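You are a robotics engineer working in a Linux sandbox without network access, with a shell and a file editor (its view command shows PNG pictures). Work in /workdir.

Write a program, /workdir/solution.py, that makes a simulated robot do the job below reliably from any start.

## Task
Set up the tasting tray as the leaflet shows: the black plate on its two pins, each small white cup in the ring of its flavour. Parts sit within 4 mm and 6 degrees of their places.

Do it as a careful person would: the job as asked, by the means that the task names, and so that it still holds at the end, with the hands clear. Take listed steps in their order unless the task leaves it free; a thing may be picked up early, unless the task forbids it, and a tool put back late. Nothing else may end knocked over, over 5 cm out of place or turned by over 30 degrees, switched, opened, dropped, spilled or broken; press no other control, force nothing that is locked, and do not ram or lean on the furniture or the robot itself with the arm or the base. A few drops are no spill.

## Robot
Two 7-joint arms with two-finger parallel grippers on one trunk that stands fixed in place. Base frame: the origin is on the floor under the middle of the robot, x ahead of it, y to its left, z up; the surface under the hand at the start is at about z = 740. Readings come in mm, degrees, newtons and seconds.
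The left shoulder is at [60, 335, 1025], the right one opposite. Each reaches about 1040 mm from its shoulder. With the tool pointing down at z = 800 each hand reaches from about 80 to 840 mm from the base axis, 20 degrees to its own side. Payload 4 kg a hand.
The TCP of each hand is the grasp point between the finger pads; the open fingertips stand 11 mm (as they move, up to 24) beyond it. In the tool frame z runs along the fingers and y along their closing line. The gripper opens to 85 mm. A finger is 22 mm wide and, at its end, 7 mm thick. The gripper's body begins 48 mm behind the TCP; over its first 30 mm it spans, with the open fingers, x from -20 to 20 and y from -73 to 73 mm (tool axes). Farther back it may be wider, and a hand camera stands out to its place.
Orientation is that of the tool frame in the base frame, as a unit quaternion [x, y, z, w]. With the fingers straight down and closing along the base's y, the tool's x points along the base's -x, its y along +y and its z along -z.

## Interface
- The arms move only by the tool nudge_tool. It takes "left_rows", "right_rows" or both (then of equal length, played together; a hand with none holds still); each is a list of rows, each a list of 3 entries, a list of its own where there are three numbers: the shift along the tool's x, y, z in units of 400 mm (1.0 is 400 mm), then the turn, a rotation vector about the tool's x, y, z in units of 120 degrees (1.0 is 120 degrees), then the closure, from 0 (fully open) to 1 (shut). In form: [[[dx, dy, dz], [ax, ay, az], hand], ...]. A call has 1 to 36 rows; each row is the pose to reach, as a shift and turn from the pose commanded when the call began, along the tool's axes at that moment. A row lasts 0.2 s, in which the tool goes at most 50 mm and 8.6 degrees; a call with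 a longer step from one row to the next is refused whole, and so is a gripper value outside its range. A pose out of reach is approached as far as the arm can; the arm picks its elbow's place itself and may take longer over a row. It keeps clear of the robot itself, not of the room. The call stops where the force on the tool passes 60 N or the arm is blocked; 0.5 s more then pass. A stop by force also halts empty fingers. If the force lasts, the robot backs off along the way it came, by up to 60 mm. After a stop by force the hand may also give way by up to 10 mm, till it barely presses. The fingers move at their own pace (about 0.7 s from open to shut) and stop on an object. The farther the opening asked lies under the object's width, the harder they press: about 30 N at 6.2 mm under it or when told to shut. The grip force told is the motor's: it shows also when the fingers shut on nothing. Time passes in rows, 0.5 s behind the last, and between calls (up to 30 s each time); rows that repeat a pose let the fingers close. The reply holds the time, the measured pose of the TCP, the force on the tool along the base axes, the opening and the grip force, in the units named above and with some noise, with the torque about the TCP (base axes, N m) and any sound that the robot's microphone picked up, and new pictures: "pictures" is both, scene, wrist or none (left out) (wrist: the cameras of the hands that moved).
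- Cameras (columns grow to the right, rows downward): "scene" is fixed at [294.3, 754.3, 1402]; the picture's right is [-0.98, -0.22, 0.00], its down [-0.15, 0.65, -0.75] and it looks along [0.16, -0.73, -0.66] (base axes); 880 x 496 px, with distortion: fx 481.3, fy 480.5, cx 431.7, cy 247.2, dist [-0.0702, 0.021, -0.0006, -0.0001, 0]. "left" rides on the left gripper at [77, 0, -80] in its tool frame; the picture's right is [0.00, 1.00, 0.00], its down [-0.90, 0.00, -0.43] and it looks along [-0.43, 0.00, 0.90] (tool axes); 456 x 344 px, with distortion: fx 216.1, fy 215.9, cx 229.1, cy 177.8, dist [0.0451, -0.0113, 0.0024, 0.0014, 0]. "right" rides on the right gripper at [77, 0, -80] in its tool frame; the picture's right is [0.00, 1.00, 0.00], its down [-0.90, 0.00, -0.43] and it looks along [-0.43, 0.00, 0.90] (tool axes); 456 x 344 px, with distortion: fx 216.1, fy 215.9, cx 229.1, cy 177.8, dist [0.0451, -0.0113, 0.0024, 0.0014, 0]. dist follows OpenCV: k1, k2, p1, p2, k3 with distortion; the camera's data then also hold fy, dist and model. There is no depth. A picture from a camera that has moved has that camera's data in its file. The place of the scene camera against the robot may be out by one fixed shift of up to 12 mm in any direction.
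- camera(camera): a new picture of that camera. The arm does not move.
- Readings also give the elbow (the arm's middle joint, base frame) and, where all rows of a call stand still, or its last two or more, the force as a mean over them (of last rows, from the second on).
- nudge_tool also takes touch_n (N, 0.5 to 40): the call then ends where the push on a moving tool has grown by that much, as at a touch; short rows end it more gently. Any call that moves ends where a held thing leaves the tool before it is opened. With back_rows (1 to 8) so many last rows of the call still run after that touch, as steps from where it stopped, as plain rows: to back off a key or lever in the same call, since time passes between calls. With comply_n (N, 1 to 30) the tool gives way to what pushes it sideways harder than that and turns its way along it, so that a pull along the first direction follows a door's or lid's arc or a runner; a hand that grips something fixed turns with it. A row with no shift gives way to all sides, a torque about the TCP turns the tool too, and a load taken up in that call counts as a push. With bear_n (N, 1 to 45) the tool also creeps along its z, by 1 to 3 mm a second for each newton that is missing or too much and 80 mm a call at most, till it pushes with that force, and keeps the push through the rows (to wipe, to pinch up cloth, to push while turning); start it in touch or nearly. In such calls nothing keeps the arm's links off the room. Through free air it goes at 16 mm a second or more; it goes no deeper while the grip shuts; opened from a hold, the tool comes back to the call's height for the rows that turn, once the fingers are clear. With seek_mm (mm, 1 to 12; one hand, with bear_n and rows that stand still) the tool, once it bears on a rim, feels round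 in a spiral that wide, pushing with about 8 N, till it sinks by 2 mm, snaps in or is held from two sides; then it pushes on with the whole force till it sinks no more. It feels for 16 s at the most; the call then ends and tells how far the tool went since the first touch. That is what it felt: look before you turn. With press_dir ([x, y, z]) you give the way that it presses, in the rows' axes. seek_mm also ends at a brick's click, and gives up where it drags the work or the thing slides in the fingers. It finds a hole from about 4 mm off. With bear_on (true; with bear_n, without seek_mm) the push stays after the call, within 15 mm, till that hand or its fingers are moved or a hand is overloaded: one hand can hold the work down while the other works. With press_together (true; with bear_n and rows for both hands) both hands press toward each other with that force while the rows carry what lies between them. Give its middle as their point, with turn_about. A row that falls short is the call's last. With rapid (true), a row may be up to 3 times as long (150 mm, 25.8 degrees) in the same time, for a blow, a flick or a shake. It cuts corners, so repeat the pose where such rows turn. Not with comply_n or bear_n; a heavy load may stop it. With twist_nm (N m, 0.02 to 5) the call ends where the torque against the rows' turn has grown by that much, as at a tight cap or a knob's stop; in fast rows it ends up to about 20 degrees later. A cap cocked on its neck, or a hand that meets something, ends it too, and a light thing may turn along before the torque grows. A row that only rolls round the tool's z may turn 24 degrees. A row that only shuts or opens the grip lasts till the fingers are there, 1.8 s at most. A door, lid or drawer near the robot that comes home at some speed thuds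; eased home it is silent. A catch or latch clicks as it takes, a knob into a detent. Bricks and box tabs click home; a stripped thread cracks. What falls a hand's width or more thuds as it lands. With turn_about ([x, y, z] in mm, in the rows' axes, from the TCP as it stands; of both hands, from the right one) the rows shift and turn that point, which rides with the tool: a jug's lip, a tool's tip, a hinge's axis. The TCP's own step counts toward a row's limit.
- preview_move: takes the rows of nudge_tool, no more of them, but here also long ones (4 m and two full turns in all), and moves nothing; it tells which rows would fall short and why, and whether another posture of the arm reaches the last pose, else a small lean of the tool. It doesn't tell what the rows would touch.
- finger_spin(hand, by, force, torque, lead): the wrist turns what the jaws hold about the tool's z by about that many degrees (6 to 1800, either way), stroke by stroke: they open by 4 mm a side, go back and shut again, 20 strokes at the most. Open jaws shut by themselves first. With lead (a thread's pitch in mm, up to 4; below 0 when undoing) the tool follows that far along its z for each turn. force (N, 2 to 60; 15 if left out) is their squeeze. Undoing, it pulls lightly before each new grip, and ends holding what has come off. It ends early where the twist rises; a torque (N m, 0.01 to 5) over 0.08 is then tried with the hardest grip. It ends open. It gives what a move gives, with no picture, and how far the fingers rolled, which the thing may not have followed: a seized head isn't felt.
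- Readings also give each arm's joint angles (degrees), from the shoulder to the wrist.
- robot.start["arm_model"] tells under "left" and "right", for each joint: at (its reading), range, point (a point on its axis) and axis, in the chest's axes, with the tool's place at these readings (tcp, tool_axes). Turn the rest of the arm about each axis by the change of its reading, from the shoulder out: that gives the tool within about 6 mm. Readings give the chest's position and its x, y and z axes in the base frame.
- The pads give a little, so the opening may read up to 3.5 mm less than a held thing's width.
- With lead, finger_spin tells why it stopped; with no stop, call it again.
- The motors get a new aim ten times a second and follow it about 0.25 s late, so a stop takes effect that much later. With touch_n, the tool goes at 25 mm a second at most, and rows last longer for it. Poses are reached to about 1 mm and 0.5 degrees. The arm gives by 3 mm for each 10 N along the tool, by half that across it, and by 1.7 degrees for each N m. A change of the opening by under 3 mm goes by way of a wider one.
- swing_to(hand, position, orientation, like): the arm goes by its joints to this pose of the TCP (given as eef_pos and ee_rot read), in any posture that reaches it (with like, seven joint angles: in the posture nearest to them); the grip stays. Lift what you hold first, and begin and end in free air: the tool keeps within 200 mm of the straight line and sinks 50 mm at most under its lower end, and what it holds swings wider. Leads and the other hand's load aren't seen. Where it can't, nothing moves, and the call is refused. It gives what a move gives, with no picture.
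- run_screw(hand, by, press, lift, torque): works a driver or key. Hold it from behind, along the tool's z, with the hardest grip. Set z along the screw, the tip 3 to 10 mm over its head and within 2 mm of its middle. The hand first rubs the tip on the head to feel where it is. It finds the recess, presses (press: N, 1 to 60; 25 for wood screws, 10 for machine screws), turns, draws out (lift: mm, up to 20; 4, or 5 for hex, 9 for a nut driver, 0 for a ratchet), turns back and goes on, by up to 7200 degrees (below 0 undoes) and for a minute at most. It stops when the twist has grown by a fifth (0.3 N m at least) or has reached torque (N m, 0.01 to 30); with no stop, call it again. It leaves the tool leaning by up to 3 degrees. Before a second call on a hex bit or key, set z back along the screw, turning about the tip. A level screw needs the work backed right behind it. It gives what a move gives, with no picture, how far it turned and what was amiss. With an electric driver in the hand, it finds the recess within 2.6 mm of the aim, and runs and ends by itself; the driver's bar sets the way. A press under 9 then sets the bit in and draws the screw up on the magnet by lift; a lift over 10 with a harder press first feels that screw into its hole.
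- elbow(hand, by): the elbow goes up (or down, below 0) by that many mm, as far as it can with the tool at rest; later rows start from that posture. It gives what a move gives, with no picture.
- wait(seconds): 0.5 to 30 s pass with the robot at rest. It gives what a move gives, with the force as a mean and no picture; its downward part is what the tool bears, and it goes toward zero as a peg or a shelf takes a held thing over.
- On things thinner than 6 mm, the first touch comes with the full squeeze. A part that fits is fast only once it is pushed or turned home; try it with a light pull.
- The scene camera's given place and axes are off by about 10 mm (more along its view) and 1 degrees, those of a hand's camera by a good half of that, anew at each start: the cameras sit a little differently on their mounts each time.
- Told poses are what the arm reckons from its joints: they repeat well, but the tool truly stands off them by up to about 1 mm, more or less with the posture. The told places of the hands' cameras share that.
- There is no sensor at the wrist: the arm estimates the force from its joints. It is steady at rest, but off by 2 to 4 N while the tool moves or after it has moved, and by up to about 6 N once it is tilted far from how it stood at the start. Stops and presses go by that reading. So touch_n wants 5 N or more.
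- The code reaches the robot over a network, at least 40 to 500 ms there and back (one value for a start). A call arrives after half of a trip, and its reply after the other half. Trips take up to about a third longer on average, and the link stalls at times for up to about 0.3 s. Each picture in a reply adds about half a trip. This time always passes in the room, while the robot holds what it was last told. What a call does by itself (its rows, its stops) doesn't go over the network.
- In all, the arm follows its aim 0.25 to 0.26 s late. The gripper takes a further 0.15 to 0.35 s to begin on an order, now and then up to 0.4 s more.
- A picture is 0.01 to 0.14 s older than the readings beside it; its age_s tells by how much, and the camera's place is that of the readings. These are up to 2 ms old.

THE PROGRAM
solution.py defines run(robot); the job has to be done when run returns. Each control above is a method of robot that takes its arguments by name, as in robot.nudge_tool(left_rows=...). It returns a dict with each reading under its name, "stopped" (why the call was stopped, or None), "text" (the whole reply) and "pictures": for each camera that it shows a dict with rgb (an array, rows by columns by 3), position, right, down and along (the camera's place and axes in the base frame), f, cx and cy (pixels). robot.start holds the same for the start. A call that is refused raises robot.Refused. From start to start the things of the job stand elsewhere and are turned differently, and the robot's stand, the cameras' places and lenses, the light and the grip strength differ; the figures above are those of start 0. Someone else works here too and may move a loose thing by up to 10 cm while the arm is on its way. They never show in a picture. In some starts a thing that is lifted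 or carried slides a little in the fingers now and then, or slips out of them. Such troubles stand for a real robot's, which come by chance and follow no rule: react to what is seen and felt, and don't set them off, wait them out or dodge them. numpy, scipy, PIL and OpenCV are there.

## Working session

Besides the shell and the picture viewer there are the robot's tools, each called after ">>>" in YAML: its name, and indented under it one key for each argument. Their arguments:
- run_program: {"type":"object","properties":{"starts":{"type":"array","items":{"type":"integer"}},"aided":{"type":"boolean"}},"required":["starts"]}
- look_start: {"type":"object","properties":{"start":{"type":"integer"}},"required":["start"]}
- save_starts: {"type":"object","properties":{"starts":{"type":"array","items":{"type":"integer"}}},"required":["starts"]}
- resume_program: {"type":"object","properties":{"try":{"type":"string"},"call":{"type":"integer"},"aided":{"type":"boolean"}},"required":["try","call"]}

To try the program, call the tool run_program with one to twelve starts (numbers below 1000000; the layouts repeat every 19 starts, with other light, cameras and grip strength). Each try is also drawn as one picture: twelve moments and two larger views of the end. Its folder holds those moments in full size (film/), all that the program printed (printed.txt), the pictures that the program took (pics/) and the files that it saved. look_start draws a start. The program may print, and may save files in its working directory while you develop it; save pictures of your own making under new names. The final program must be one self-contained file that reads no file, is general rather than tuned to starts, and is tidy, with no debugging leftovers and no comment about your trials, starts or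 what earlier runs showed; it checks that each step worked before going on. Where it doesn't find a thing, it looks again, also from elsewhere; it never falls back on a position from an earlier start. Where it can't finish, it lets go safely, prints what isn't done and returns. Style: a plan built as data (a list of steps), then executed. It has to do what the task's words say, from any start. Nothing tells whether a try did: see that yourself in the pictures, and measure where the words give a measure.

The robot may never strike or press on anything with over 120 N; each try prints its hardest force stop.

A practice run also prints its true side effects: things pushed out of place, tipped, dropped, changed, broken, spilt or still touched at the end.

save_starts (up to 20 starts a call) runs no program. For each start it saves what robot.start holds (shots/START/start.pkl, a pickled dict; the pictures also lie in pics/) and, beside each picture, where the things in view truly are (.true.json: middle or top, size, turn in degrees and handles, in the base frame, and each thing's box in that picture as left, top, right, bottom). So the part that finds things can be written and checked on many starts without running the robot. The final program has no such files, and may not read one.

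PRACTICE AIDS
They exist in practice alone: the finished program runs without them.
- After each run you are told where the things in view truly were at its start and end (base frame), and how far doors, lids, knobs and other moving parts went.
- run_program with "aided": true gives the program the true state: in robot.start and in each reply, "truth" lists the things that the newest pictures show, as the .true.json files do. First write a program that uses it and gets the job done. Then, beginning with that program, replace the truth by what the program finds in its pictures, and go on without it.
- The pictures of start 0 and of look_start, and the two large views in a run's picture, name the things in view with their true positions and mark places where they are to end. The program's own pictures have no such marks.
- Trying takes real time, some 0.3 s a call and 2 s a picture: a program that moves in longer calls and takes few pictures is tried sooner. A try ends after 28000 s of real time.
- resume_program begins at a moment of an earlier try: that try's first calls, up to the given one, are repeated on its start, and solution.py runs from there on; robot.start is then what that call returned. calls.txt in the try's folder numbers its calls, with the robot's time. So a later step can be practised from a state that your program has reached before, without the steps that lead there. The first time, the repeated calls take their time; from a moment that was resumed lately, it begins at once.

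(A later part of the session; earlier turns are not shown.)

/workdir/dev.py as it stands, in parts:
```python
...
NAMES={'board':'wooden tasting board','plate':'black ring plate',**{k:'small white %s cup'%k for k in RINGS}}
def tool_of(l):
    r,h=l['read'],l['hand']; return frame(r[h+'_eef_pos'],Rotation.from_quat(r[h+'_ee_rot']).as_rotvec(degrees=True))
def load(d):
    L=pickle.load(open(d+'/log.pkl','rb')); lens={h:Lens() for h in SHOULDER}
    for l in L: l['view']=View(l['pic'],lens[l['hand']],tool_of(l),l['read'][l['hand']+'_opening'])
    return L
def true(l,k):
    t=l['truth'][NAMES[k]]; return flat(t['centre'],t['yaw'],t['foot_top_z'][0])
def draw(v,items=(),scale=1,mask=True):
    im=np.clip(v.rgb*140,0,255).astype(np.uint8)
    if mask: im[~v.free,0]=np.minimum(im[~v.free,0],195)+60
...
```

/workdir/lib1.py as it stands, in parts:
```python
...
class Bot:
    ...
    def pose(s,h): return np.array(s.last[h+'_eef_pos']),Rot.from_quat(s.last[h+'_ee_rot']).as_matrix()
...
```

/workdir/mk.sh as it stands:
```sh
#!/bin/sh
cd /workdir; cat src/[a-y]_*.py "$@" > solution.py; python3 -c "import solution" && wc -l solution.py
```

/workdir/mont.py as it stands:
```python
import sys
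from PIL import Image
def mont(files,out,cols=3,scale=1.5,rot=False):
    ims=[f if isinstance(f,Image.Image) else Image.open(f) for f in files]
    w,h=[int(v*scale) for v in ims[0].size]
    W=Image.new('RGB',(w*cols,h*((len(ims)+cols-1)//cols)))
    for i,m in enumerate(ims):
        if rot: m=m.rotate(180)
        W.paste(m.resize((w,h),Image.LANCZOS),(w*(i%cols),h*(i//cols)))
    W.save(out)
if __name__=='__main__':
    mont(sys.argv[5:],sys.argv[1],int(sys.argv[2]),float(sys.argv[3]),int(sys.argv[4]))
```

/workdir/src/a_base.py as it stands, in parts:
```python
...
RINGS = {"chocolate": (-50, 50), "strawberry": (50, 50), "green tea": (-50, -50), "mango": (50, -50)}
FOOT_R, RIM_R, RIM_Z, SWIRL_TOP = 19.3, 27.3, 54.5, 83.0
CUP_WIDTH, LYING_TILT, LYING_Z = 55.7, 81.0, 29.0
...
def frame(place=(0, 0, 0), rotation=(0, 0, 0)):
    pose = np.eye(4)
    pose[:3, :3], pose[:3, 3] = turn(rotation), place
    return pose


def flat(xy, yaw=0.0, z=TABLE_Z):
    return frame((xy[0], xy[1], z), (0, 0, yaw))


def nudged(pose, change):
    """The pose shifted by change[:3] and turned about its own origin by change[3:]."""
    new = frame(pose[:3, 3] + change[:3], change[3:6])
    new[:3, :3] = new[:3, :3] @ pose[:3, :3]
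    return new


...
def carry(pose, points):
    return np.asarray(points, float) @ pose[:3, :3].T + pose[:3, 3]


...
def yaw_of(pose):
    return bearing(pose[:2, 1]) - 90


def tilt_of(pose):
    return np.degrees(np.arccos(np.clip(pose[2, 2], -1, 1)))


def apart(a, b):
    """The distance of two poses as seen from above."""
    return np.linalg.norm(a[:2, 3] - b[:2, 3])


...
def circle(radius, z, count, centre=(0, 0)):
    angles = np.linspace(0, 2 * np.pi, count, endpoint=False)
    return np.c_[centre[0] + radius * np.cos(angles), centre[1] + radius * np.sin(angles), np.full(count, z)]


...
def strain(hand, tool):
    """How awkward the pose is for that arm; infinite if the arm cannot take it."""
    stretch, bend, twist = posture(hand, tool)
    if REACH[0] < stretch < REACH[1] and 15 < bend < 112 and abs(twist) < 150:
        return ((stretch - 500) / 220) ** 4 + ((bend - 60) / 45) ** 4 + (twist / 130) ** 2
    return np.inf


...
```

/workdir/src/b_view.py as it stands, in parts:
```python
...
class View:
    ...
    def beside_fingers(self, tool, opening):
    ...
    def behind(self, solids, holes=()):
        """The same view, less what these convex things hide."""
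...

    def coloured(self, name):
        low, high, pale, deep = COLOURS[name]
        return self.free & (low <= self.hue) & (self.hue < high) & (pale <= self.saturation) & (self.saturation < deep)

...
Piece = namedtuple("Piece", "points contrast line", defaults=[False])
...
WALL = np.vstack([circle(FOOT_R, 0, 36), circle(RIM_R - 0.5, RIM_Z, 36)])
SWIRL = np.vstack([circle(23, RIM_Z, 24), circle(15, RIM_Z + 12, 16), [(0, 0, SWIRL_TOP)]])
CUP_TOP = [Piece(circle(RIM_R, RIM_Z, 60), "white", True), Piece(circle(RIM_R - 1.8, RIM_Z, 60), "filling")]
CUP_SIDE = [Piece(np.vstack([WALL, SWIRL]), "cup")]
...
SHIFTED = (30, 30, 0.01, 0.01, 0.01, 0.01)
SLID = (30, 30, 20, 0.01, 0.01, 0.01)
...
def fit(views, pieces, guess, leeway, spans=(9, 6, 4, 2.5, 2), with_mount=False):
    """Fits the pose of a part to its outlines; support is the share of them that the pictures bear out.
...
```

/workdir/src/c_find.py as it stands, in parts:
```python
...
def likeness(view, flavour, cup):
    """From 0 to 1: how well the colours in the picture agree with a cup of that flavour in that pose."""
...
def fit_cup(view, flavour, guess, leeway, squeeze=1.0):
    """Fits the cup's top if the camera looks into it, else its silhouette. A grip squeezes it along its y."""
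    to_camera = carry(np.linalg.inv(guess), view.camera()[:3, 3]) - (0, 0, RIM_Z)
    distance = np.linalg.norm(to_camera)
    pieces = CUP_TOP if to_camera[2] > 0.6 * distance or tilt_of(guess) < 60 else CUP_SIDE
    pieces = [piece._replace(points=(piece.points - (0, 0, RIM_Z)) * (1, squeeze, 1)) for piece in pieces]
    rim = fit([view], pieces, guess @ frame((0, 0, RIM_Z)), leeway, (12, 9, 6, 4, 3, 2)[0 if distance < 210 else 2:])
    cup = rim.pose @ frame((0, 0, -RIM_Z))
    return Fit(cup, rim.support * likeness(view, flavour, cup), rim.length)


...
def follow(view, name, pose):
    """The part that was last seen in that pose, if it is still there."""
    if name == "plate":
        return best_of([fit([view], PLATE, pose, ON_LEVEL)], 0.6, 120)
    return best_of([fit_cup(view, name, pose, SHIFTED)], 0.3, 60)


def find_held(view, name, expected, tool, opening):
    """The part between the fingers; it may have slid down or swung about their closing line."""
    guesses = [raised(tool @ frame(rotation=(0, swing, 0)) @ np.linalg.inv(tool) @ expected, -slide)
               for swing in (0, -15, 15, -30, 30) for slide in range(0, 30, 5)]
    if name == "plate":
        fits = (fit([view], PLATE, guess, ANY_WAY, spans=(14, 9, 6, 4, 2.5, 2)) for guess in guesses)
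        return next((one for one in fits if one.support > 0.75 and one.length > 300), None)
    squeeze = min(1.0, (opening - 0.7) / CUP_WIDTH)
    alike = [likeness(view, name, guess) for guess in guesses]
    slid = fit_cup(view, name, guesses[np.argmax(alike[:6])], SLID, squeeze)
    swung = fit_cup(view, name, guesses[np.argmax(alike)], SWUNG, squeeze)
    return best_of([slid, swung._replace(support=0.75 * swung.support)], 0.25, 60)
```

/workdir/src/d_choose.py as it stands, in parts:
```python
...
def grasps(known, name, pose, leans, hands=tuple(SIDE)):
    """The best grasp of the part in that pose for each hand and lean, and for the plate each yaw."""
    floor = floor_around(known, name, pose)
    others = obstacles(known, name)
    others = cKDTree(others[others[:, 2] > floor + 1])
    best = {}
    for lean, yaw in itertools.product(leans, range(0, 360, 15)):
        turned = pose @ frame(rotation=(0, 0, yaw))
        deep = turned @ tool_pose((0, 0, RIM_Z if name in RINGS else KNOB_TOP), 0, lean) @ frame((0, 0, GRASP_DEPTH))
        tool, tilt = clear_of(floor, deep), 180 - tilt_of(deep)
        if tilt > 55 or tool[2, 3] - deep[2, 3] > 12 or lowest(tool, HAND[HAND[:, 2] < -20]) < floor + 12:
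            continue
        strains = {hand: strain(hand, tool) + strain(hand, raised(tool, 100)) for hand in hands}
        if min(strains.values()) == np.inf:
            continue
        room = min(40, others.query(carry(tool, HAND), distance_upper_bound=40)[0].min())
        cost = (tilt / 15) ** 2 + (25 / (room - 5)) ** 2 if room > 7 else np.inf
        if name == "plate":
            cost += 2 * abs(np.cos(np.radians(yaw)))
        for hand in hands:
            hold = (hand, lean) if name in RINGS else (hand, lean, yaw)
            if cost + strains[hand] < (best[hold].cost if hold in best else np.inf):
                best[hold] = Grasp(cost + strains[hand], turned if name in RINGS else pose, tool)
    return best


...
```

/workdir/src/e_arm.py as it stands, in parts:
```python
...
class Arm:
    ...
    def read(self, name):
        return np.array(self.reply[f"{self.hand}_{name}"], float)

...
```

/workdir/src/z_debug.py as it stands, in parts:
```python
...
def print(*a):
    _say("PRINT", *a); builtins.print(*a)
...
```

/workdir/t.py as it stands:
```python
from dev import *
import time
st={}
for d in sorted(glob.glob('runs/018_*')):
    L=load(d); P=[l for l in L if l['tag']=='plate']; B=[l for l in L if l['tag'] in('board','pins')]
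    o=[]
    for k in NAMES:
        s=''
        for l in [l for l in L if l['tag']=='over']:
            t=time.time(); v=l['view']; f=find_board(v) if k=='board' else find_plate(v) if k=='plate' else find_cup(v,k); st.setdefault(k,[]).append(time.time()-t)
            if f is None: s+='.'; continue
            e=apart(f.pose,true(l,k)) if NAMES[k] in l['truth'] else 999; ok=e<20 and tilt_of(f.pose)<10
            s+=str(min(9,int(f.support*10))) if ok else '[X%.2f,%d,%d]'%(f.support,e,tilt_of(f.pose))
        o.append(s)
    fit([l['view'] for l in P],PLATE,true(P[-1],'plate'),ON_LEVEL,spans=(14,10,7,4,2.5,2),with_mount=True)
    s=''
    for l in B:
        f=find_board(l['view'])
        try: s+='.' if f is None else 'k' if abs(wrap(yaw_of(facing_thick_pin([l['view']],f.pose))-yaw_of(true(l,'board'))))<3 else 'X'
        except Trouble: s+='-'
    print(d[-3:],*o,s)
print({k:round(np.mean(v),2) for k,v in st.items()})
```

```bash
cd /workdir; grep -v "find_cup\|find_plate\|find_board" runs/019_start0/out.txt | cut -c1-190 | sed -n '8,75p'
```

```text
 pic 7 measure_board/look_at l T67
 pic 8 measure_board/look_at l T70
 pic 9 measure_board/look_at l T74
   measure_board [419.1  28.5 740. ] y-14 t0.0err [ 0.1 -1.5  0. ] yaw -0.2 truetilt 0
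 pic 10 bring_toward/take l T80
   follow plate s1.00 l846 [526.1 355.  740. ] y98 t0.0 err [ 1.1 -1.  -0. ] yaw 0.6 truetilt 0 d0.2
   lower left 0.4 side 0.6 None F[ 0.1 -1.1  2.1]
 pic 11 bring_toward/take l T86
   follow plate s1.00 l1077 [526.3 354.9 740. ] y98 t0.0 err [ 1.3 -1.1 -0. ] yaw 0.7 truetilt 0 d0.2
   grip ask 0.0 is 23.5 f29.9 None
TRIP plate left final cost 0.6+1.6 [526.1 355.2 774. ] y-172 t180.0 -> [419.1  28.5 814. ] y76 t180.0 
 pic 12 give/check_hold l T91
   find_held plate s1.00 l819 [526.6 353.3 833.5] y98 t0.2 err [ 0.6 -1.7  0.5] yaw 0.7 truetilt 0 op23.5 f29.5 moved [ 0.7 -1.9  0.3] top [ 0.6  1.5 -8.3]
 pic 13 give/check_hold l T97
   find_held plate s1.00 l819 [426.8  53.  833.9] y-14 t0.2 err [-0.2 -1.  -0.1] yaw -0.3 truetilt 0 op23.5 f30.1 moved [ 1.3 -0.  -0.4] top [ 0.3  0.3 -7.9]
   check_seat shift [-0.2 -0.1  0. ] yaw -0.00
 pic 14 give/check_hold l T102
   find_held plate s1.00 l819 [419.1  28.1 802.2] y-14 t0.2 err [ 0.1 -0.9  0.2] yaw -0.3 truetilt 0 op23.5 f29.6 moved [ 0.1 -0.3  0.1] top [ 0.5  0.1 -8.1]
   lower left 1.6 side 0.1 stopped in row 7 (left hand): the force on the tool changed by as much as was asked; the commanded pose now lies on the row's line, as far along as the tool got F[
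 pic 15 locate/look_at l T112
 pic 16 calibrate/look_at r T125
 pic 17 calibrate/look_at r T129
 pic 18 calibrate/look_at r T134
 pic 19 locate/look_at r T141
   follow plate s1.00 l342 [419.1  29.  780. ] y-14 t0.0 err [ 0.1 -1.   0. ] yaw -0.2 truetilt 0 d0.9
 pic 20 bring_toward/take r T150
   follow choco s0.77 l474 [ 523.2 -155.5  740. ] y150 t0.0 err [-0.8  0.5  2. ] yaw -0.0 truetilt 0 d1.0
   lower left 0.7 side 0.6 None F[ 0.5 -2.7  0.9]
 pic 21 bring_toward/take r T156
   follow chocolate none
PRINT put the chocolate cup in its ring: it has moved
 pic 22 locate/look_at r T163
   follow plate s1.00 l465 [419.3  29.  780. ] y-14 t0.0 err [ 0.3 -1.  -0. ] yaw -0.3 truetilt 0 d0.8
 pic 23 bring_toward/take r T171
   follow choco s0.77 l474 [ 523.6 -155.8  740. ] y152 t0.0 err [-0.4  0.2  2. ] yaw -0.0 truetilt 0 d0.6
   lower left -0.0 side 0.6 None F[ 1.1 -1.3  0.3]
 pic 24 bring_toward/take r T178
   follow chocolate none
PRINT put the chocolate cup in its ring: it has moved
 pic 25 locate/look_at r T184
   follow plate s1.00 l480 [419.1  28.8 780. ] y-14 t0.0 err [ 0.1 -1.2 -0. ] yaw -0.3 truetilt 0 d1.1
 pic 26 bring_toward/take r T193
   follow choco s0.75 l474 [ 523.2 -155.5  740. ] y141 t0.0 err [-0.8  0.5  2. ] yaw -0.0 truetilt 0 d0.9
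   lower left -0.5 side 0.7 None F[-0.6 -3.3  0.9]
 pic 27 bring_toward/take r T199
   follow chocolate none
PRINT put the chocolate cup in its ring: it has moved
 pic 28 locate/look_at r T206
   follow plate s1.00 l486 [419.3  29.1 780. ] y-14 t0.0 err [ 0.3 -0.9 -0. ] yaw -0.3 truetilt 0 d0.7
 pic 29 bring_toward/take r T215
   follow choco s0.76 l480 [ 523.4 -155.5  740. ] y151 t0.0 err [-0.6  0.5  2. ] yaw -0.0 truetilt 0 d0.9
   lower left -0.1 side 0.3 None F[ 1.  -3.4  1.1]
 pic 30 bring_toward/take r T220
   follow choco s0.30 l299 [ 523.7 -156.1  740. ] y151 t0.0 err [-0.3 -0.1  2. ] yaw -0.0 truetilt 0 d0.7
   grip ask 51.5 is 54.4 f12.4 None
TRIP chocolate right final cost 2.1+2.0 [ 525.4 -156.3  786.6] y151 t170.0 -> [383.5  91.8 812.6] y-89 t170.0 
 pic 31 give/check_hold r T227
   find_held choco s0.42 l270 [ 525.  -156.5  834.1] y151 t0.4 err [ 1.3 -0.5  4.1] yaw -0.0 truetilt 0 op54.1 f8.5 moved [ 1.3 -0.2  1.9] top [ 1.7 -0.1 -9.1]
 pic 32 give/check_hold r T233
   find_held choco s0.49 l304 [384.9  75.  834.3] y-89 t0.1 err [1.  1.  4.3] yaw -0.0 truetilt 0 op54.1 f9.3 moved [1.3 0.3 1.1] top [  2.2   1.2 -10.1]
   follow plate s1.00 l336 [420.7  29.7 780. ] y-14 t0.0 err [ 1.7 -0.3  0. ] yaw -0.0 truetilt 0 d1.0
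   check_seat shift [ 0.8 -0.  -0. ] yaw 0.14
 pic 33 give/check_hold r T237
   find_held choco s0.51 l327 [384.1  90.6 794.7] y-89 t0.1 err [1.2 1.6 3.7] yaw -0.0 truetilt 0 op54.1 f9.7 moved [ 0.2 -0.1 -0.4] top [ 2.   1.4 -9.7]
   lower left -0.0 side 0.6 None F[-1.9 -2.3  0.5]
 pic 34 locate/look_at r T247
   follow plate s1.00 l702 [420.   29.6 780. ] y-14 t0.0 err [ 1.  -0.4 -0. ] yaw -0.2 truetilt 0 d0.3
 pic 35 locate/look_at r T254
```

```bash
cd /workdir && python3 - <<'E'
s=open('dev.py').read()
s=s.replace("    return L\n","""    for l in L:
        if 'mount' in l: l['view'].lens=copy.copy(l['view'].lens); l['view'].lens.mount=l['mount']; l['view'].free=l['view'].beside_fingers(tool_of(l),l['read'][l['hand']+'_opening'])
    return L
def sheet(ims,n):
    ims=ims+[ims[0]*0]*(-len(ims)%n); Image.fromarray(np.vstack([np.hstack(ims[i:i+n]) for i in range(0,len(ims),n)])).save('o.png')
""")
open('dev.py','w').write(s)
E
cat > t3.py <<'E'
from dev import *
ims=[]
for d in ('runs/019_start0','runs/019_start12'):
    L=load(d); done=set()
    for i,l in enumerate(L):
        T=tool_of(l)
        if l['tag'].endswith('take') and 780<T[2,3]<800:
            k=min(RINGS,key=lambda k:apart(l['known'][k],T))
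            if k in done: continue
            done.add(k); v=l['view']; f=fit_cup(v,k,l['known'][k],SHIFTED)
            print(d,i,k,'%.2f %.2f'%(f.support,likeness(v,k,f.pose)),f.length,apart(f.pose,l['known'][k]),[ '%.2f'%fit([v],[p],f.pose,SHIFTED,(3,2)).support for p in CUP_TOP],'%.2f'%fit_cup(v,k,l['known'][k],SLID).support)
            ims.append(draw(v,[(f.pose,CUP_TOP+[Piece(SWIRL,0)])],2.5)[420:,360:800])
sheet(ims,3)
E
python3 t3.py
```

```text
runs/019_start0 21 chocolate 0.23 0.77 220.39014 0.8369461116374064 ['0.14', '0.53'] 0.42
runs/019_start0 37 strawberry 0.24 0.81 197.89944 0.9967019592916158 ['0.14', '0.51'] 0.33
runs/019_start12 28 chocolate 0.29 0.82 217.04636 2.171134694055525 ['0.22', '0.51'] 0.51
runs/019_start12 41 strawberry 0.26 0.82 182.69597 1.6321954935983631 ['0.22', '0.46'] 0.43
runs/019_start12 54 green tea 0.32 0.79 250.47116 0.924567868067713 ['0.23', '0.46'] 0.53
runs/019_start12 64 mango 0.23 0.72 189.04593 2.0346521229503454 ['0.00', '0.62'] 0.28
```

View /workdir/o.png

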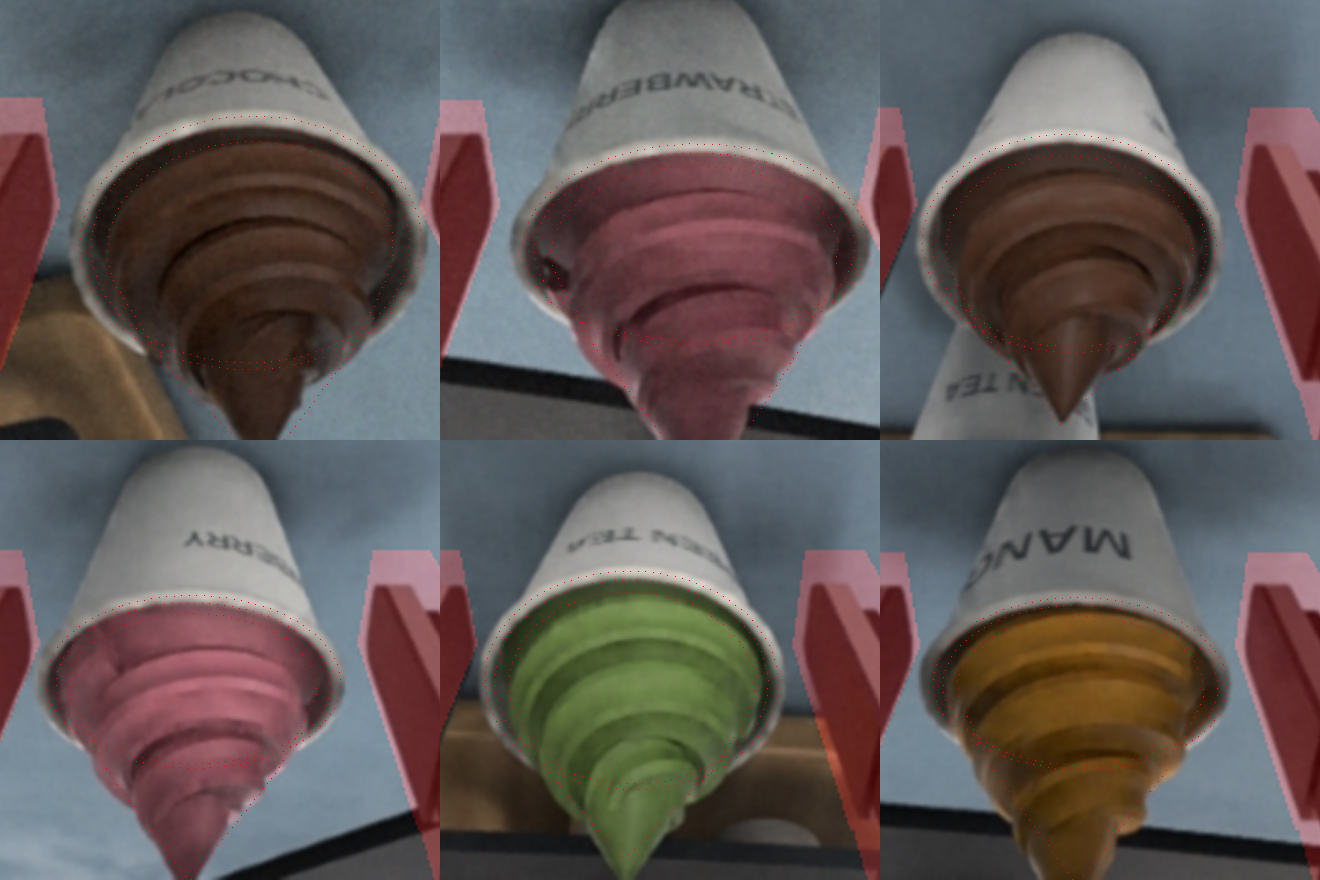

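```bash
cd /workdir && python3 - <<'E'
s=open('src/b_view.py').read()
s=s.replace('''    def coloured(self''','''    def shrunk(self, factor):
        """A smaller copy, for fitting outlines."""
        view = copy.copy(self)
        view.rgb, free = (cv2.resize(np.float32(image), None, fx=factor, fy=factor, interpolation=cv2.INTER_AREA)
                          for image in (self.rgb, self.free))
        view.free, view.focal, view.centre = free > 0.5, self.focal * factor, (self.centre + 0.5) * factor - 0.5
        return view

    def coloured(self''')
open('src/b_view.py','w').write(s)
s=open('src/c_find.py').read()
a=s.index('    pieces = CUP_TOP if'); b=s.index('    cup = rim.pose')
s=s[:a]+'''    if to_camera[2] > 0.5 * distance or tilt_of(guess) < 60:
        pieces, clear = CUP_TOP, view.behind([carry(guess, SWIRL[SWIRL[:, 2] > RIM_Z])])
    else:
        pieces, clear = CUP_SIDE, view
    pieces = [piece._replace(points=(piece.points - (0, 0, RIM_Z)) * (1, squeeze, 1)) for piece in pieces]
    rim = fit([clear.shrunk(min(1.0, distance / 200))], pieces, guess @ frame((0, 0, RIM_Z)), leeway, (8, 6, 4, 3, 2))
'''+s[b:]
open('src/c_find.py','w').write(s)
s=open('src/b_view.py').read()
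s=s.replace("circle(23, RIM_Z, 24), circle(15, RIM_Z + 12, 16)","circle(23, RIM_Z, 24), circle(17.5, RIM_Z + 9, 16)")
open('src/b_view.py','w').write(s)
E
cat > t3.py <<'E'
from dev import *
for d in ('runs/019_start0','runs/019_start12'):
    L=load(d); done={}
    for i,l in enumerate(L):
        T=tool_of(l); v=l['view']; op=l['read'][l['hand']+'_opening']
        if not(l['tag'].endswith('take') or l['tag'].endswith('hold')) or apart(l['known']['plate'],T)<30 or op<30: continue
        k=min([k for k in RINGS if NAMES[k] in l['truth']],key=lambda k:apart(true(l,k),T),default=0)
        if not k: continue
        key=(k,l['tag']); done[key]=done.get(key,0)+1
        if done[key]>(2 if 'take' in l['tag'] else 3): continue
        g=flat(true(l,k)[:2,3],yaw_of(T),true(l,k)[2,3]+1)
        f=fit_cup(v,k,nudged(g,np.r_[2,2,0,0,0,0]),SLID,min(1,(op-.7)/CUP_WIDTH))
        print(i,l['tag'][-4:],k[:3],'%.2f'%fit_cup(v,k,g,SHIFTED).support,'%.2f'%f.support,int(f.length),carry(np.linalg.inv(g),f.pose[:3,3]),l['truth'][NAMES[k]]['size'][2])
E
python3 t3.py
```

```text
20 take cho 0.80 0.81 273 [ 0.03 -0.21  0.63] 79.0
21 take cho 0.70 0.68 202 [-0.25 -0.07  0.66] 79.0
31 hold cho 0.75 0.68 102 [-1.4  -0.04  1.67] 79.0
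32 hold cho 0.72 0.72 126 [-0.9   1.08  2.34] 79.0
33 hold cho 0.70 0.73 117 [-1.28  1.23  1.4 ] 79.0
36 take str 0.76 0.79 242 [-2.06  0.19  1.29] 81.0
37 take str 0.63 0.67 164 [-3.02  0.27  1.33] 81.0
27 take cho 0.81 0.82 243 [0.02 0.69 0.54] 79.0
28 take cho 0.79 0.79 228 [0.22 1.03 0.6 ] 79.0
35 hold cho 0.82 0.83 110 [0.52 1.3  0.05] 79.0
36 hold cho 0.72 0.72 113 [-1.   -0.14  2.  ] 79.0
37 hold cho 0.74 0.74 119 [-0.62 -0.41  2.34] 79.0
40 take str 0.77 0.79 231 [0.02 0.99 1.13] 81.0
41 take str 0.64 0.70 178 [-0.88  1.07  1.48] 81.0
48 hold str 0.75 0.73 87 [-0.2   1.08  0.41] 81.0
49 hold str 0.66 0.63 71 [ 6.72 -0.36 -5.53] 81.0
50 hold str 0.67 0.65 75 [ 5.62 -0.49 -6.09] 81.0
53 take gre 0.78 0.80 243 [-0.03  0.66  0.93] 82.0
54 take gre 0.81 0.81 237 [0.08 1.02 0.47] 82.0
58 hold gre 0.85 0.86 114 [-0.01  1.23  1.43] 82.0
59 hold gre 0.70 0.70 88 [ 0.21 -0.07  1.6 ] 82.0
60 hold gre 0.81 0.77 96 [-0.3  -0.45  1.11] 82.0
63 take man 0.81 0.81 248 [-0.45 -0.01  1.72] 84.0
64 take man 0.45 0.51 152 [-1.42  0.32  1.56] 84.0
```

```bash
cd /workdir && python3 - <<'E'
s=open('src/c_find.py').read()
s=s.replace('''    squeeze = min(1.0, (opening - 0.7) / CUP_WIDTH)
''','''    view, squeeze = copy.copy(view), min(1.0, (opening - 0.7) / CUP_WIDTH)
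    view.free = np.ones_like(view.free)
''')
open('src/c_find.py','w').write(s)
E
sed -i "s/^        f=fit_cup(v,k,nudged/        v.free|='hold' in l['tag']\n&/" t3.py; python3 t3.py | grep hold;  grep -v "find_cup\|find_board" runs/019_start12/out.txt | cut -c1-170 | sed -n '14,62p'; grep -A12 "TRIP straw" runs/019_start12/out.txt | cut -c1-170
```

```text
31 hold cho 0.55 0.69 210 [-0.55  0.1  -0.65] 79.0
32 hold cho 0.64 0.73 228 [-0.18  1.09  0.65] 79.0
33 hold cho 0.59 0.73 233 [-0.91  1.14  0.61] 79.0
35 hold cho 0.60 0.78 225 [ 0.75  1.43 -0.31] 79.0
36 hold cho 0.66 0.68 207 [-0.71 -0.19  1.65] 79.0
37 hold cho 0.64 0.64 204 [-0.42 -0.36  2.07] 79.0
48 hold str 0.47 0.78 188 [-0.46  0.79  0.62] 81.0
49 hold str 0.52 0.75 175 [-0.34 -0.38  1.18] 81.0
50 hold str 0.49 0.75 174 [-1.15 -0.3   0.25] 81.0
58 hold gre 0.57 0.83 217 [0.39 1.31 0.9 ] 82.0
59 hold gre 0.48 0.72 184 [ 0.33 -0.03  1.38] 82.0
60 hold gre 0.50 0.75 193 [ 0.06 -0.47  0.6 ] 82.0
 pic 9 measure_board/look_at l T74
   measure_board [569.6 222.6 740. ] y85 t0.0err [-0.4  0.6  0. ] yaw 0.1 truetilt 0
 pic 10 bring_toward/take l T81
   follow plate none
PRINT put the plate on its pins: it has moved
 pic 11 locate/look_at l T88
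   find_plate plate s1.00 l645 [536.5 608.8 740. ] y3 t0.1 err [-0.5 -0.2 -0. ] yaw -0.1 truetilt 0
   measure_board [569.6 222.6 740. ] y85 t0.0err [-0.4  0.6  0. ] yaw 0.1 truetilt 0
 pic 12 bring_toward/take l T97
   follow plate s1.00 l840 [536.4 609.5 740. ] y3 t0.1 err [-0.6  0.6 -0. ] yaw -0.1 truetilt 0 d0.8
   lower left 0.1 side 0.3 None F[-0.8 -1.8 -0.3]
 pic 13 bring_toward/take l T102
   follow plate s1.00 l1080 [536.2 609.5 740. ] y3 t0.1 err [-0.8  0.5 -0. ] yaw -0.1 truetilt 0 d0.2
   grip ask 0.0 is 23.6 f29.0 None
TRIP plate left final cost 2.2+1.1 [536.5 608.9 774. ] y93 t179.9 -> [569.6 222.6 814. ] y175 t180.0 
 pic 14 give/check_hold l T107
   find_held plate s1.00 l822 [535.1 609.1 849.9] y3 t0.1 err [-0.9  0.2 -0.1] yaw 0.8 truetilt 0 op23.6 f28.9 moved [-0.7 -0.1  0.1] top [ 0.3  1.2 -7.6]
PRINT put the plate on its pins: the left arm was stopped: stopped in row 9 (left hand): the held thing left the tool; the commanded pose is now the measured one
 pic 15 locate/look_at l T117
   find_plate plate s1.00 l510 [539.8 493.4 740.2] y26 t0.1 err [-0.2  0.4  0.2] yaw 0.6 truetilt 0
 pic 16 locate/look_at l T120
   find_plate plate s1.00 l819 [538.9 493.5 739.9] y26 t0.1 err [-1.1  0.5 -0.1] yaw 0.6 truetilt 0
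   measure_board [569.6 222.6 740. ] y85 t0.0err [-0.4  0.6  0. ] yaw 0.1 truetilt 0
 pic 17 bring_toward/take l T130
   follow plate s1.00 l843 [538.6 493.1 739.9] y26 t0.1 err [-1.4  0.1 -0.1] yaw 0.6 truetilt 0 d0.5
   lower left 0.2 side 0.3 None F[ 1.8 -0.9 -0.3]
 pic 18 bring_toward/take l T134
   follow plate s0.99 l1065 [538.5 493.3 739.9] y26 t0.1 err [-1.5  0.3 -0.1] yaw 0.5 truetilt 0 d0.2
   grip ask 0.0 is 23.6 f28.8 None
TRIP plate left final cost 1.4+1.1 [538.8 493.5 773.9] y116 t179.9 -> [569.6 222.6 814. ] y175 t180.0 
 pic 19 give/check_hold l T139
   find_held plate s1.00 l810 [538.3 493.2 849.8] y26 t0.0 err [-1.7  0.2 -0.2] yaw 0.6 truetilt 0 op23.6 f29.1 moved [-0.5  0.   0.1] top [-0.3  0.6 -7.5]
 pic 20 give/check_hold l T143
   find_held plate s1.00 l792 [545.1 225.2 847.7] y84 t0.3 err [-0.8  0.2  0.7] yaw 0.0 truetilt 0 op23.6 f29.3 moved [ 0.   0.5 -2.4] top [-0.3  0.3 -5.1]
   check_seat shift [ 0.4 -0.2  0. ] yaw 0.01
 pic 21 give/check_hold l T146
   find_held plate s1.00 l792 [570.  222.7 801.6] y85 t0.2 err [-1.  -0.3  0.6] yaw -0.0 truetilt 0 op23.6 f29.3 moved [ 0.   0.1 -0. ] top [-0.2  0.1 -5.1]
   lower left 1.5 side 0.5 None F[ 1.5 -0.8 -1. ]
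 pic 22 locate/look_at l T154
   find_plate plate s1.00 l819 [570.  222.7 779.5] y85 t0.1 err [-1.   0.7 -0.5] yaw 0.0 truetilt 0
 pic 23 calibrate/look_at r T167
 pic 24 calibrate/look_at r T171
 pic 25 calibrate/look_at r T176
   find_plate plate s1.00 l828 [569.1 221.4 778.8] y85 t0.4 err [-2.1 -0.7 -1.2] yaw -0.3 truetilt 0
   find_plate plate s1.00 l840 [570.1 221.3 779.3] y85 t0.3 err [-0.8 -0.8 -0.7] yaw -0.3 truetilt 0
   find_plate plate s1.00 l816 [570.3 222.2 779. ] y85 t0.2 err [-0.6  0.2 -1. ] yaw -0.3 truetilt 0
 pic 26 locate/look_at r T183
   follow plate none
 pic 27 bring_toward/take l T195
TRIP strawberry left final cost 1.0+3.8 [373.7  65.2 786.6] y141 t170.0 -> [524.  274.5 812.6] y-95 t170.0 
 pic 48 give/check_hold l T316
   find_held straw s0.39 l176 [375.8  61.3 852.7] y141 t0.0 err [ 0.8 -1.7  3.7] yaw 0.0 truetilt 0 op52.0 f9.2 moved [ 2.5 -2.3  3. ] top [  3.4   0.7 -10.7]
 pic 49 give/check_hold l T322
   find_held straw s0.34 l155 [524.9 291.4 849.5] y-95 t0.4 err [-0.1  2.1  3.5] yaw 0.0 truetilt 0 op52.4 f8.9 moved [-0.3  0.7 -0. ] top [  4.    0.3 -10.8]
   follow plate s1.00 l417 [570.6 223.  780. ] y85 t0.0 err [-0.4  1.  -0. ] yaw 0.0 truetilt 0 d1.7
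   check_seat shift [1.  1.2 0. ] yaw 0.11
 pic 50 give/check_hold l T328
   find_held straw s0.34 l160 [525.  276.8 794.7] y-95 t0.0 err [0.  2.8 3.7] yaw 0.0 truetilt 0 op52.4 f9.0 moved [-0.1  0.1 -0.3] top [  4.2   0.2 -10.5]
   lower left -0.4 side 0.7 None F[-0.3  0.3 -0.5]
 pic 51 locate/look_at l T338
   find_cup choco s0.71 l423 [514.2 177.  757. ] y2 t0.0 err [0.2 0.  3. ] yaw 0.0 truetilt 0
   find_cup straw s0.72 l405 [523.7 275.2 757. ] y1 t0.0 err [-1.3  0.2  2. ] yaw -0.0 truetilt 0
```

```bash
cd /workdir && tail -qn1 runs/019_*/out.txt; grep -c " pic" runs/019_*/out.txt; sed -i 's|((bend - 60) / 45) \*\* 4|((bend - 58) / 48) ** 4|' src/a_base.py; python3 - <<'E'
s=open('src/c_find.py').read()
s=s.replace("SHIFTED)], 0.3, 60)","SHIFTED)], 0.3, 50)").replace("swung.support)], 0.25, 60)","swung.support)], 0.3, 50)")
open('src/c_find.py','w').write(s)
s=open('src/d_choose.py').read()
s=s.replace("cost = (tilt / 15) ** 2 + (25","cost = (tilt / 15) ** 2 + (lean < 0) + (25")
open('src/d_choose.py','w').write(s)
E
python3 t.py; ./mk.sh src/z_debug.py
```

```text
END cpu 79 [array([ 1.1, -3.1, -3.6,  0. ,  0.4, -0. ]), array([-4.3,  1.7, 10.2,  0.5, -0.4,  0. ])]
END cpu 117 [array([ 4.2, -3.8, -4.5,  0.2, -0.1, -0.1]), array([-2. , -0.2, -1. , -0.1,  0.4, -0.1])]
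runs/019_start0/out.txt:77
runs/019_start12/out.txt:104
100 9.89 ..99 83.. 88.. 88.. 88.8 kkk--k
101 9889 ..99 9.8. .8.. 87.. 88.. kkk--k
102 7.79 ..99 89.. 88.. .7.8 .8.. kkk--k
103 9999 ..99 8.8. ..87 88.7 88.. kkk--k
104 9.99 ..99 .9.. 8.7. .7.8 8787 kkk--k
105 9898 ..99 98.. 88.. 58.. 88.. kkk--k
106 9997 ..99 8.8. 88.. 87.. .8.. kkk--k
107 9.98 ..99 9..8 8.8. 7777 ..87 k-k---
109 ..99 ..9. 98.. 8888 .8.. .8.. kkk--k
110 7.9. ..99 88.. 88.. 8888 .888 kkk--k
116 9.99 ..99 .9.. 8888 .8.8 ...8 kkk--X
118 99.9 ...9 88.. .7.. .7.. 88.. kkk--k
{'board': np.float64(0.34), 'plate': np.float64(0.54), 'chocolate': np.float64(0.72), 'strawberry': np.float64(1.07), 'green tea': np.float64(1.06), 'mango': np.float64(0.62)}
1075 solution.py
```

>>> run_program:
  starts: [0,1,4,13]
  aided: true

```text
start 0: the program ran to its end; ended at 396 s after 152 calls; force stops 0; side effects: none; picture: runs/020_start0/film.png
truly, at the start (base frame, mm): wooden tasting board middle [419.0, 30.0, 767.0], turned -14.0 degrees; black ring plate middle [525.0, 356.0, 761.0], turned 97.0 degrees; small white chocolate cup middle [524.0, -156.0, 779.0], turned -102.0 degrees; small white strawberry cup middle [355.0, -205.0, 780.0], turned 114.0 degrees; small white green tea cup middle [631.0, -157.0, 781.0], turned 115.0 degrees; small white mango cup middle [658.0, 27.0, 782.0], turned 74.0 degrees; leaflet middle [824.0, 44.0, 873.0], turned -89.0 degrees
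truly, at the end (base frame, mm): wooden tasting board middle [419.0, 30.0, 767.0], turned -14.0 degrees; black ring plate middle [419.0, 30.0, 801.0], turned -14.0 degrees; small white chocolate cup middle [383.0, 89.0, 795.0], turned 27.0 degrees; small white strawberry cup middle [480.0, 66.0, 796.0], turned 164.0 degrees; small white green tea cup middle [359.0, -6.0, 797.0], turned 162.0 degrees; small white mango cup middle [455.0, -32.0, 798.0], turned 122.0 degrees; black draw lever middle [554.0, -810.0, 812.0], turned -90.0 degrees
The tray is set.

start 1: the program ran to its end; ended at 440 s after 207 calls; force stops 0; side effects: taste strawberry broken; picture: runs/020_start1/film.png
truly, at the start (base frame, mm): wooden tasting board middle [684.0, 129.0, 767.0], turned -115.0 degrees; black ring plate middle [610.0, 473.0, 761.0], turned -8.0 degrees; small white chocolate cup middle [481.0, 116.0, 779.0], turned -93.0 degrees; small white strawberry cup middle [724.0, -246.0, 780.0], turned -29.0 degrees; small white green tea cup middle [623.0, -296.0, 781.0], turned -169.0 degrees; small white mango cup middle [788.0, -119.0, 782.0], turned -151.0 degrees
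truly, at the end (base frame, mm): wooden tasting board middle [684.0, 129.0, 767.0], turned -115.0 degrees; black ring plate middle [684.0, 129.0, 801.0], turned -115.0 degrees; small white chocolate cup middle [751.0, 154.0, 795.0], turned -73.0 degrees; small white strawberry cup middle [723.0, -246.0, 780.0], turned -33.0 degrees; small white green tea cup middle [623.0, -296.0, 781.0], turned -169.0 degrees; small white mango cup middle [788.0, -119.0, 782.0], turned -151.0 degrees; spoon carton middle [970.0, -310.0, 770.0], turned -96.0 degrees; leaflet middle [965.0, 134.0, 873.0], turned -89.0 degrees
put the strawberry cup in its ring: the right arm was stopped: stopped in row 8 (right hand): the held thing left the tool; the commanded pose is now the measured one
put the strawberry cup in its ring: the right arm was stopped: stopped in row 3 (right hand): the held thing left the tool; the commanded pose is now the measured one
put the strawberry cup in its ring: it has moved
put the strawberry cup in its ring: it has moved
put the strawberry cup in its ring: it has moved
put the strawberry cup in its ring: it has moved
put the strawberry cup in its ring: it has moved
put the strawberry cup in its ring: it has moved
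put the strawberry cup in its ring: it has moved
put the strawberry cup in its ring: it has moved
put the strawberry cup in its ring: it has moved
put the strawberry cup in its ring: it has moved
put the strawberry cup in its ring: it has moved
put the strawberry cup in its ring: it has moved
Not done: put the strawberry cup in its ring; put the green tea cup in its ring; put the mango cup in its ring; check the tray; take the hands away

start 4: the program ran to its end; ended at 482 s after 231 calls; force stops 0; side effects: none; picture: runs/020_start4/film.png
truly, at the start (base frame, mm): wooden tasting board middle [680.0, 81.0, 767.0], turned -128.0 degrees; black ring plate middle [818.0, 386.0, 761.0], turned 57.0 degrees; small white chocolate cup middle [604.0, -379.0, 779.0], turned -134.0 degrees; small white strawberry cup middle [781.0, -363.0, 780.0], turned -161.0 degrees; small white green tea cup middle [754.0, -217.0, 781.0], turned 40.0 degrees; small white mango cup middle [536.0, -170.0, 782.0], turned -154.0 degrees
truly, at the end (base frame, mm): wooden tasting board middle [680.0, 81.0, 767.0], turned -128.0 degrees; black ring plate middle [681.0, 80.0, 801.0], turned -128.0 degrees; small white chocolate cup middle [752.0, 90.0, 795.0], turned -73.0 degrees; small white strawberry cup middle [690.0, 10.0, 796.0], turned -100.0 degrees; small white green tea cup middle [672.0, 151.0, 797.0], turned 79.0 degrees; small white mango cup middle [611.0, 72.0, 798.0], turned -137.0 degrees
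put the chocolate cup in its ring: it does not go down into its place
The tray is set.

start 13: the program ran to its end; ended at 570 s after 252 calls; force stops 0; side effects: none; picture: runs/020_start13/film.png
truly, at the start (base frame, mm): wooden tasting board middle [414.0, 58.0, 767.0], turned 175.0 degrees; black ring plate middle [445.0, 334.0, 761.0], turned -177.0 degrees; small white chocolate cup middle [407.0, -128.0, 779.0], turned 52.0 degrees; small white strawberry cup middle [583.0, -118.0, 780.0], turned -154.0 degrees; small white green tea cup middle [678.0, -44.0, 781.0], turned 36.0 degrees; small white mango cup middle [404.0, -264.0, 782.0], turned -138.0 degrees; leaflet middle [864.0, 116.0, 873.0], turned -90.0 degrees
truly, at the end (base frame, mm): wooden tasting board middle [414.0, 58.0, 767.0], turned 175.0 degrees; black ring plate middle [414.0, 58.0, 801.0], turned 175.0 degrees; small white chocolate cup middle [459.0, 4.0, 795.0], turned 39.0 degrees; small white strawberry cup middle [360.0, 13.0, 796.0], turned -63.0 degrees; small white green tea cup middle [468.0, 102.0, 797.0], turned 77.0 degrees; small white mango cup middle [368.0, 112.0, 798.0], turned -159.0 degrees; black draw lever middle [554.0, -810.0, 812.0], turned -90.0 degrees
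put the plate on its pins: it has moved
put the strawberry cup in its ring: the right arm was stopped: stopped in row 9 (right hand): the held thing left the tool; the commanded pose is now the measured one
put the strawberry cup in its ring: it has moved
put the green tea cup in its ring: the right arm was stopped: stopped in row 8 (right hand): the held thing left the tool; the commanded pose is now the measured one
The tray is set.
```

```bash
cd /workdir; grep  "TRIP\|PRINT\|grip\|held\|lower" runs/020_start1/out.txt | cut -c1-165 | sed -n '8,32p'; grep -A4 "take r" runs/020_start1/out.txt | tail -8 | cut -c1-165; echo; grep  "TRIP\|PRINT\|grip\|lower" runs/020_start4/out.txt | cut -c1-150
```

```text
   lower left 0.4 side 1.0 None F[0.  1.5 0.6]
   grip ask 51.5 is 54.3 f15.0 None
TRIP chocolate left final cost 1.3+2.6 [482.8 115.8 786.6] y157 t170.0 -> [752.2 153.6 812.6] y170 t170.0 
   find_held choco s0.67 l326 [479.8 112.6 835. ] y157 t0.0 err [-1.2 -1.4  4. ] yaw -0.0 truetilt 0 op54.1 f13.5 moved [ 0.2 -2.4  2.3] top [  1.1   1.6 -10.1]
   find_held choco s0.62 l312 [736.1 156.6 833.2] y170 t0.1 err [ 0.1 -2.5  3.2] yaw -0.0 truetilt 0 op54.1 f12.9 moved [ 0.1  0.2 -0. ] top [  1.1   1.4 -10.1]
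   find_held choco s0.66 l303 [749.5 151.7 794.3] y170 t0.1 err [-0.6 -2.3  3.3] yaw -0.0 truetilt 0 op54.1 f14.1 moved [ 0.1 -0.1 -0.4] top [ 1.2  1.5 -9.7]
   lower left -0.1 side 0.8 None F[ 0.6  0.  -0.3]
   lower left 0.0 side 0.6 None F[-1.3  0.2  0.1]
   grip ask 49.7 is 52.0 f9.5 None
TRIP strawberry right final cost 2.5+6.6 [ 727.2 -245.7  787. ] y-170 t160.0 -> [710.3  65.4 813.4] y-115 t160.0 
PRINT put the strawberry cup in its ring: the right arm was stopped: stopped in row 8 (right hand): the held thing left the tool; the commanded pose is now the measu
   lower left 0.1 side 0.4 None F[-0.8  1.2  0.7]
   grip ask 49.7 is 50.4 f20.2 None
TRIP strawberry right final cost 2.5+6.6 [ 726.4 -245.1  787. ] y-160 t160.0 -> [710.3  65.4 813.4] y-115 t160.0 frail
PRINT put the strawberry cup in its ring: the right arm was stopped: stopped in row 3 (right hand): the held thing left the tool; the commanded pose is now the measu
PRINT put the strawberry cup in its ring: it has moved
PRINT put the strawberry cup in its ring: it has moved
   lower left 0.2 side 0.8 None F[ 0.1  1.5 -2.2]
PRINT put the strawberry cup in its ring: it has moved
PRINT put the strawberry cup in its ring: it has moved
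   lower left -0.3 side 0.4 None F[-1.1  2.9 -1.1]
PRINT put the strawberry cup in its ring: it has moved
PRINT put the strawberry cup in its ring: it has moved
   lower left 0.0 side 0.4 None F[ 1.3  2.1 -0.6]
PRINT put the strawberry cup in its ring: it has moved
 pic 58 locate/look_at r T429
   find_cup straw s0.51 l366 [ 714.5 -219.1  750.7] y-77 t34.3 err [-1.1  5.   4.6] yaw -0.0 truetilt 0
--
 pic 59 bring_toward/take r T438
   follow strawberry none
PRINT put the strawberry cup in its ring: it has moved
PRINT Not done: put the strawberry cup in its ring; put the green tea cup in its ring; put the mango cup in its ring; check the tray; take the hands away
END cpu 87 [array([ -0.1,   1.4, -10.4,   0.1,   0. ,  -0. ]), array([ 2.6,  7.7, -8.9,  0.3, -0.1, -0.2])]

   lower left -0.3 side 0.7 None F[ 1.2 -1.1  0.8]
   grip ask 0.0 is 23.5 f43.5 None
TRIP plate left stage cost 3.6+4.2 [820.1 385.4 774.5] y147 t160.0 -> [582.  485.3 774.5] y90 t160.0 
   lower left 0.8 side 0.6 None F[ 0.5 -1.9 -0.3]
   lower left -0.4 side 0.3 None F[-0.6 -0.3  1.7]
   grip ask 0.0 is 23.5 f43.8 None
TRIP plate left final cost 1.2+2.3 [582.4 487.6 774.2] y-90 t179.8 -> [680.4  81.2 814. ] y142 t180.0 
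   lower left 0.9 side 0.5 None F[ 1.  -0.3  1.6]
   lower left -0.3 side 0.9 None F[-0.6  2.8  0.2]
   grip ask 51.5 is 54.5 f11.0 None
TRIP chocolate right final cost 6.0+22.6 [ 606.5 -376.7  787.6] y-126 t150.0 -> [755.   89.8 813.4] y-172 t150.0 
   lower left 23.6 side 0.6 stopped in row 7 (right hand): the force on the tool changed by as much as was asked; the commanded pose now lies on the r
PRINT put the chocolate cup in its ring: it does not go down into its place
   lower left 30.6 side 0.9 stopped in row 22 (right hand): the force on the tool changed by as much as was asked; the commanded pose now lies on the 
   lower left -0.4 side 0.8 None F[0.3 1.4 0.7]
   grip ask 51.5 is 54.8 f11.6 None
TRIP chocolate right final cost 5.9+22.6 [ 609.  -380.5  787.6] y120 t150.0 -> [755.   89.8 813.4] y-172 t150.0 
   lower left -0.7 side 0.8 None F[-1.   2.7  0.1]
   lower left -1.0 side 0.4 None F[-1.5  0.3  0.8]
   grip ask 49.7 is 52.5 f8.5 None
TRIP strawberry right final cost 1.9+4.3 [ 783.1 -364.4  786.6] y178 t170.0 -> [691.3  10.8 812.6] y-127 t170.0 
   lower left 0.1 side 0.4 None F[-0.1  1.2  0.1]
   lower left -0.4 side 0.3 None F[-1.3  0.7  0.6]
   grip ask 49.7 is 52.5 f8.8 None
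TRIP green tea right final cost 2.5+52.7 [ 757.2 -217.   787. ] y-169 t160.0 -> [673.1 152.  813.4] y-127 t160.0 
   lower left -0.7 side 0.3 None F[-1.8  0.2 -0.7]
   lower left -0.1 side 0.3 None F[ 0.4 -1.8  2.2]
   grip ask 49.7 is 52.0 f9.6 None
TRIP mango left final cost 1.5+4.7 [ 537.6 -171.5  786.6] y132 t170.0 -> [612.   69.4 812.6] y143 t170.0 
   lower left -0.5 side 0.1 None F[ 0.2 -2.5  1.5]
PRINT The tray is set.
```

```bash
cd /workdir && for r in 007 009 011 012 016 017; do d=$(ls -d runs/${r}_* | head -1); echo "== $d"; grep -n "grip(\|asked\|ask" $d/solution.py | grep -v "def \|closure\|self.asked = " | cut -c1-210 | head -9; done; for r in 005 007 008 009 010 011 012 014; do echo "= $r"; grep -h '^G\|^K' runs/${r}_start1/out.txt 2>/dev/null | cut -c1-260 | head -6; done
```

```text
== runs/007_start1
== runs/009_start1
== runs/011_start1
== runs/012_start13
== runs/016_start1
== runs/017_start1
= 005
G --- choc [481.0, 116.0, 779.0] [481. 116. 790.]
G (62,) -> 62.4 0.0 | 62.4 0.1 dt 1.9 
G (58.5,) -> 58.5 0.1 | 58.5 0.1 dt 1.4 
G (55,) -> 55.9 1.2 | 55.9 1.5 dt 1.5 
G lifted [768.0, 848.0] 55.9 1.5
G (75,) -> 74.9 0.0 | 74.9 0.1 dt 1.5 
= 007
G shut 0.0/28.2 0.0/27.9 (2.1)
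G choc 54.6 | 55.6/3.2 55.6/2.9 55.6/3.7 (1.6) | lifted 29.0 55.6 3.3 rel 140
G straw 51.0 | 48.1/22.6 51.2/0.1 51.2/0.1 (1.8) | lifted 0.0 51.2 0.0 rel 37
G green 52.0 | 52.5/13.9 52.5/0.0 52.5/0.0 (1.6) | lifted 0.0 52.5 0.1 rel 172
G mango 55.0 | 55.6/0.8 55.6/1.0 55.6/0.7 (1.7) | lifted 0.0 55.6 0.6 rel 172
= 008
= 009
G shut 0.0/28(1.7)
G choc 51.5 54.1/8>54.1/8(2.3) 54.1/9(1.3) 54.1/9(1.4) 54.1/10(1.3) 54.1/9(1.3)
G straw 50 51.5/6>51.5/7(2.4) 50.7/17(1.5) 49.9/0(1.3) 49.9/0(1.3) 49.9/0(1.3)
G green 49 51.5/10>51.5/10(2.7) 51.2/7(2.2) 49.7/26(1.5) 49.7/0(1.5) 49.7/0(1.3)
G mango 48 49.9/10>49.9/11(2.6) 50.4/9(2.1) 50.4/9(2.0) 50.4/9(1.9) 49.9/10(1.9)
K shut 0.0/25(1.8)
= 010
G shut 0.0:0.0/28.2(1.7)
G choc 56.0:55.9/0.7(1.5) 55.0:55.6/1.6(1.9) 54.8:55.6/3.3(1.9) up 99 t1 back 99 t1 55.6/2.8
G straw 56.0:56.4/0.2(1.6) 55.5:55.6/0.6(2.0) 54.8:55.1/2.1(1.7) 54.2:54.9/2.2(1.9) 54.0:54.3/2.5(2.4) 53.4:54.3/3.3(1.9) up 0 t0 back 0 t0 54.1/0.2
G green 56.0:56.4/0.0(1.5) 55.5:55.6/0.5(2.1) 54.8:54.9/0.7(1.9) 54.0:54.3/1.8(2.0) 53.4:54.1/2.6(1.7) 53.2:54.1/3.3(1.9) up 99 t0 back 0 t0 52.8/0.0
G mango 56.0:56.4/0.1(1.7) 55.5:55.6/0.6(1.7) 54.8:54.9/1.4(2.1) 54.0:54.3/1.6(2.2) 53.4:53.6/3.1(1.9) 52.8:53.6/4.2(1.9) up 99 t1 back 100 t0 53.6/3.7
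= 011
G shut 0.0:0.0/28.2(1.7)
G choc 55.5:55.9/0.3(1.5) 55.2:55.6/1.7(1.9) 54.9:55.6/2.6(2.0) w55.6/2.9 w55.6/2.6 up 99 t1 back 100 t0 55.6/2.6
G straw 55.5:55.6/1.0(1.6) 54.9:55.1/1.6(2.0) 54.4:54.9/1.4(1.9) 54.2:54.1/0.0(2.9)L 53.4:53.3/0.2(2.0) 52.6:52.8/1.1(2.1) 52.1:52.5/1.7(1.9) w52.5/1.7 w52.5/1.6 up 100 t0 back 101 t1 52.0/1.9
G green 55.5:55.1/0.4(1.5) 54.4:53.6/3.8(2.1) 52.9:53.6/3.7(2.0) w53.6/3.1 w53.6/4.1 up 73 t5 back -13 t81 52.5/0.1
G mango 55.5:55.1/0.1(1.7) 54.4:54.3/0.1(1.9) 53.6:53.3/0.1(2.0) 52.6:53.3/0.1(1.7) w53.3/0.0 w53.3/0.1 up 0 t0 back 0 t0 52.8/0.1
= 012
= 014
```

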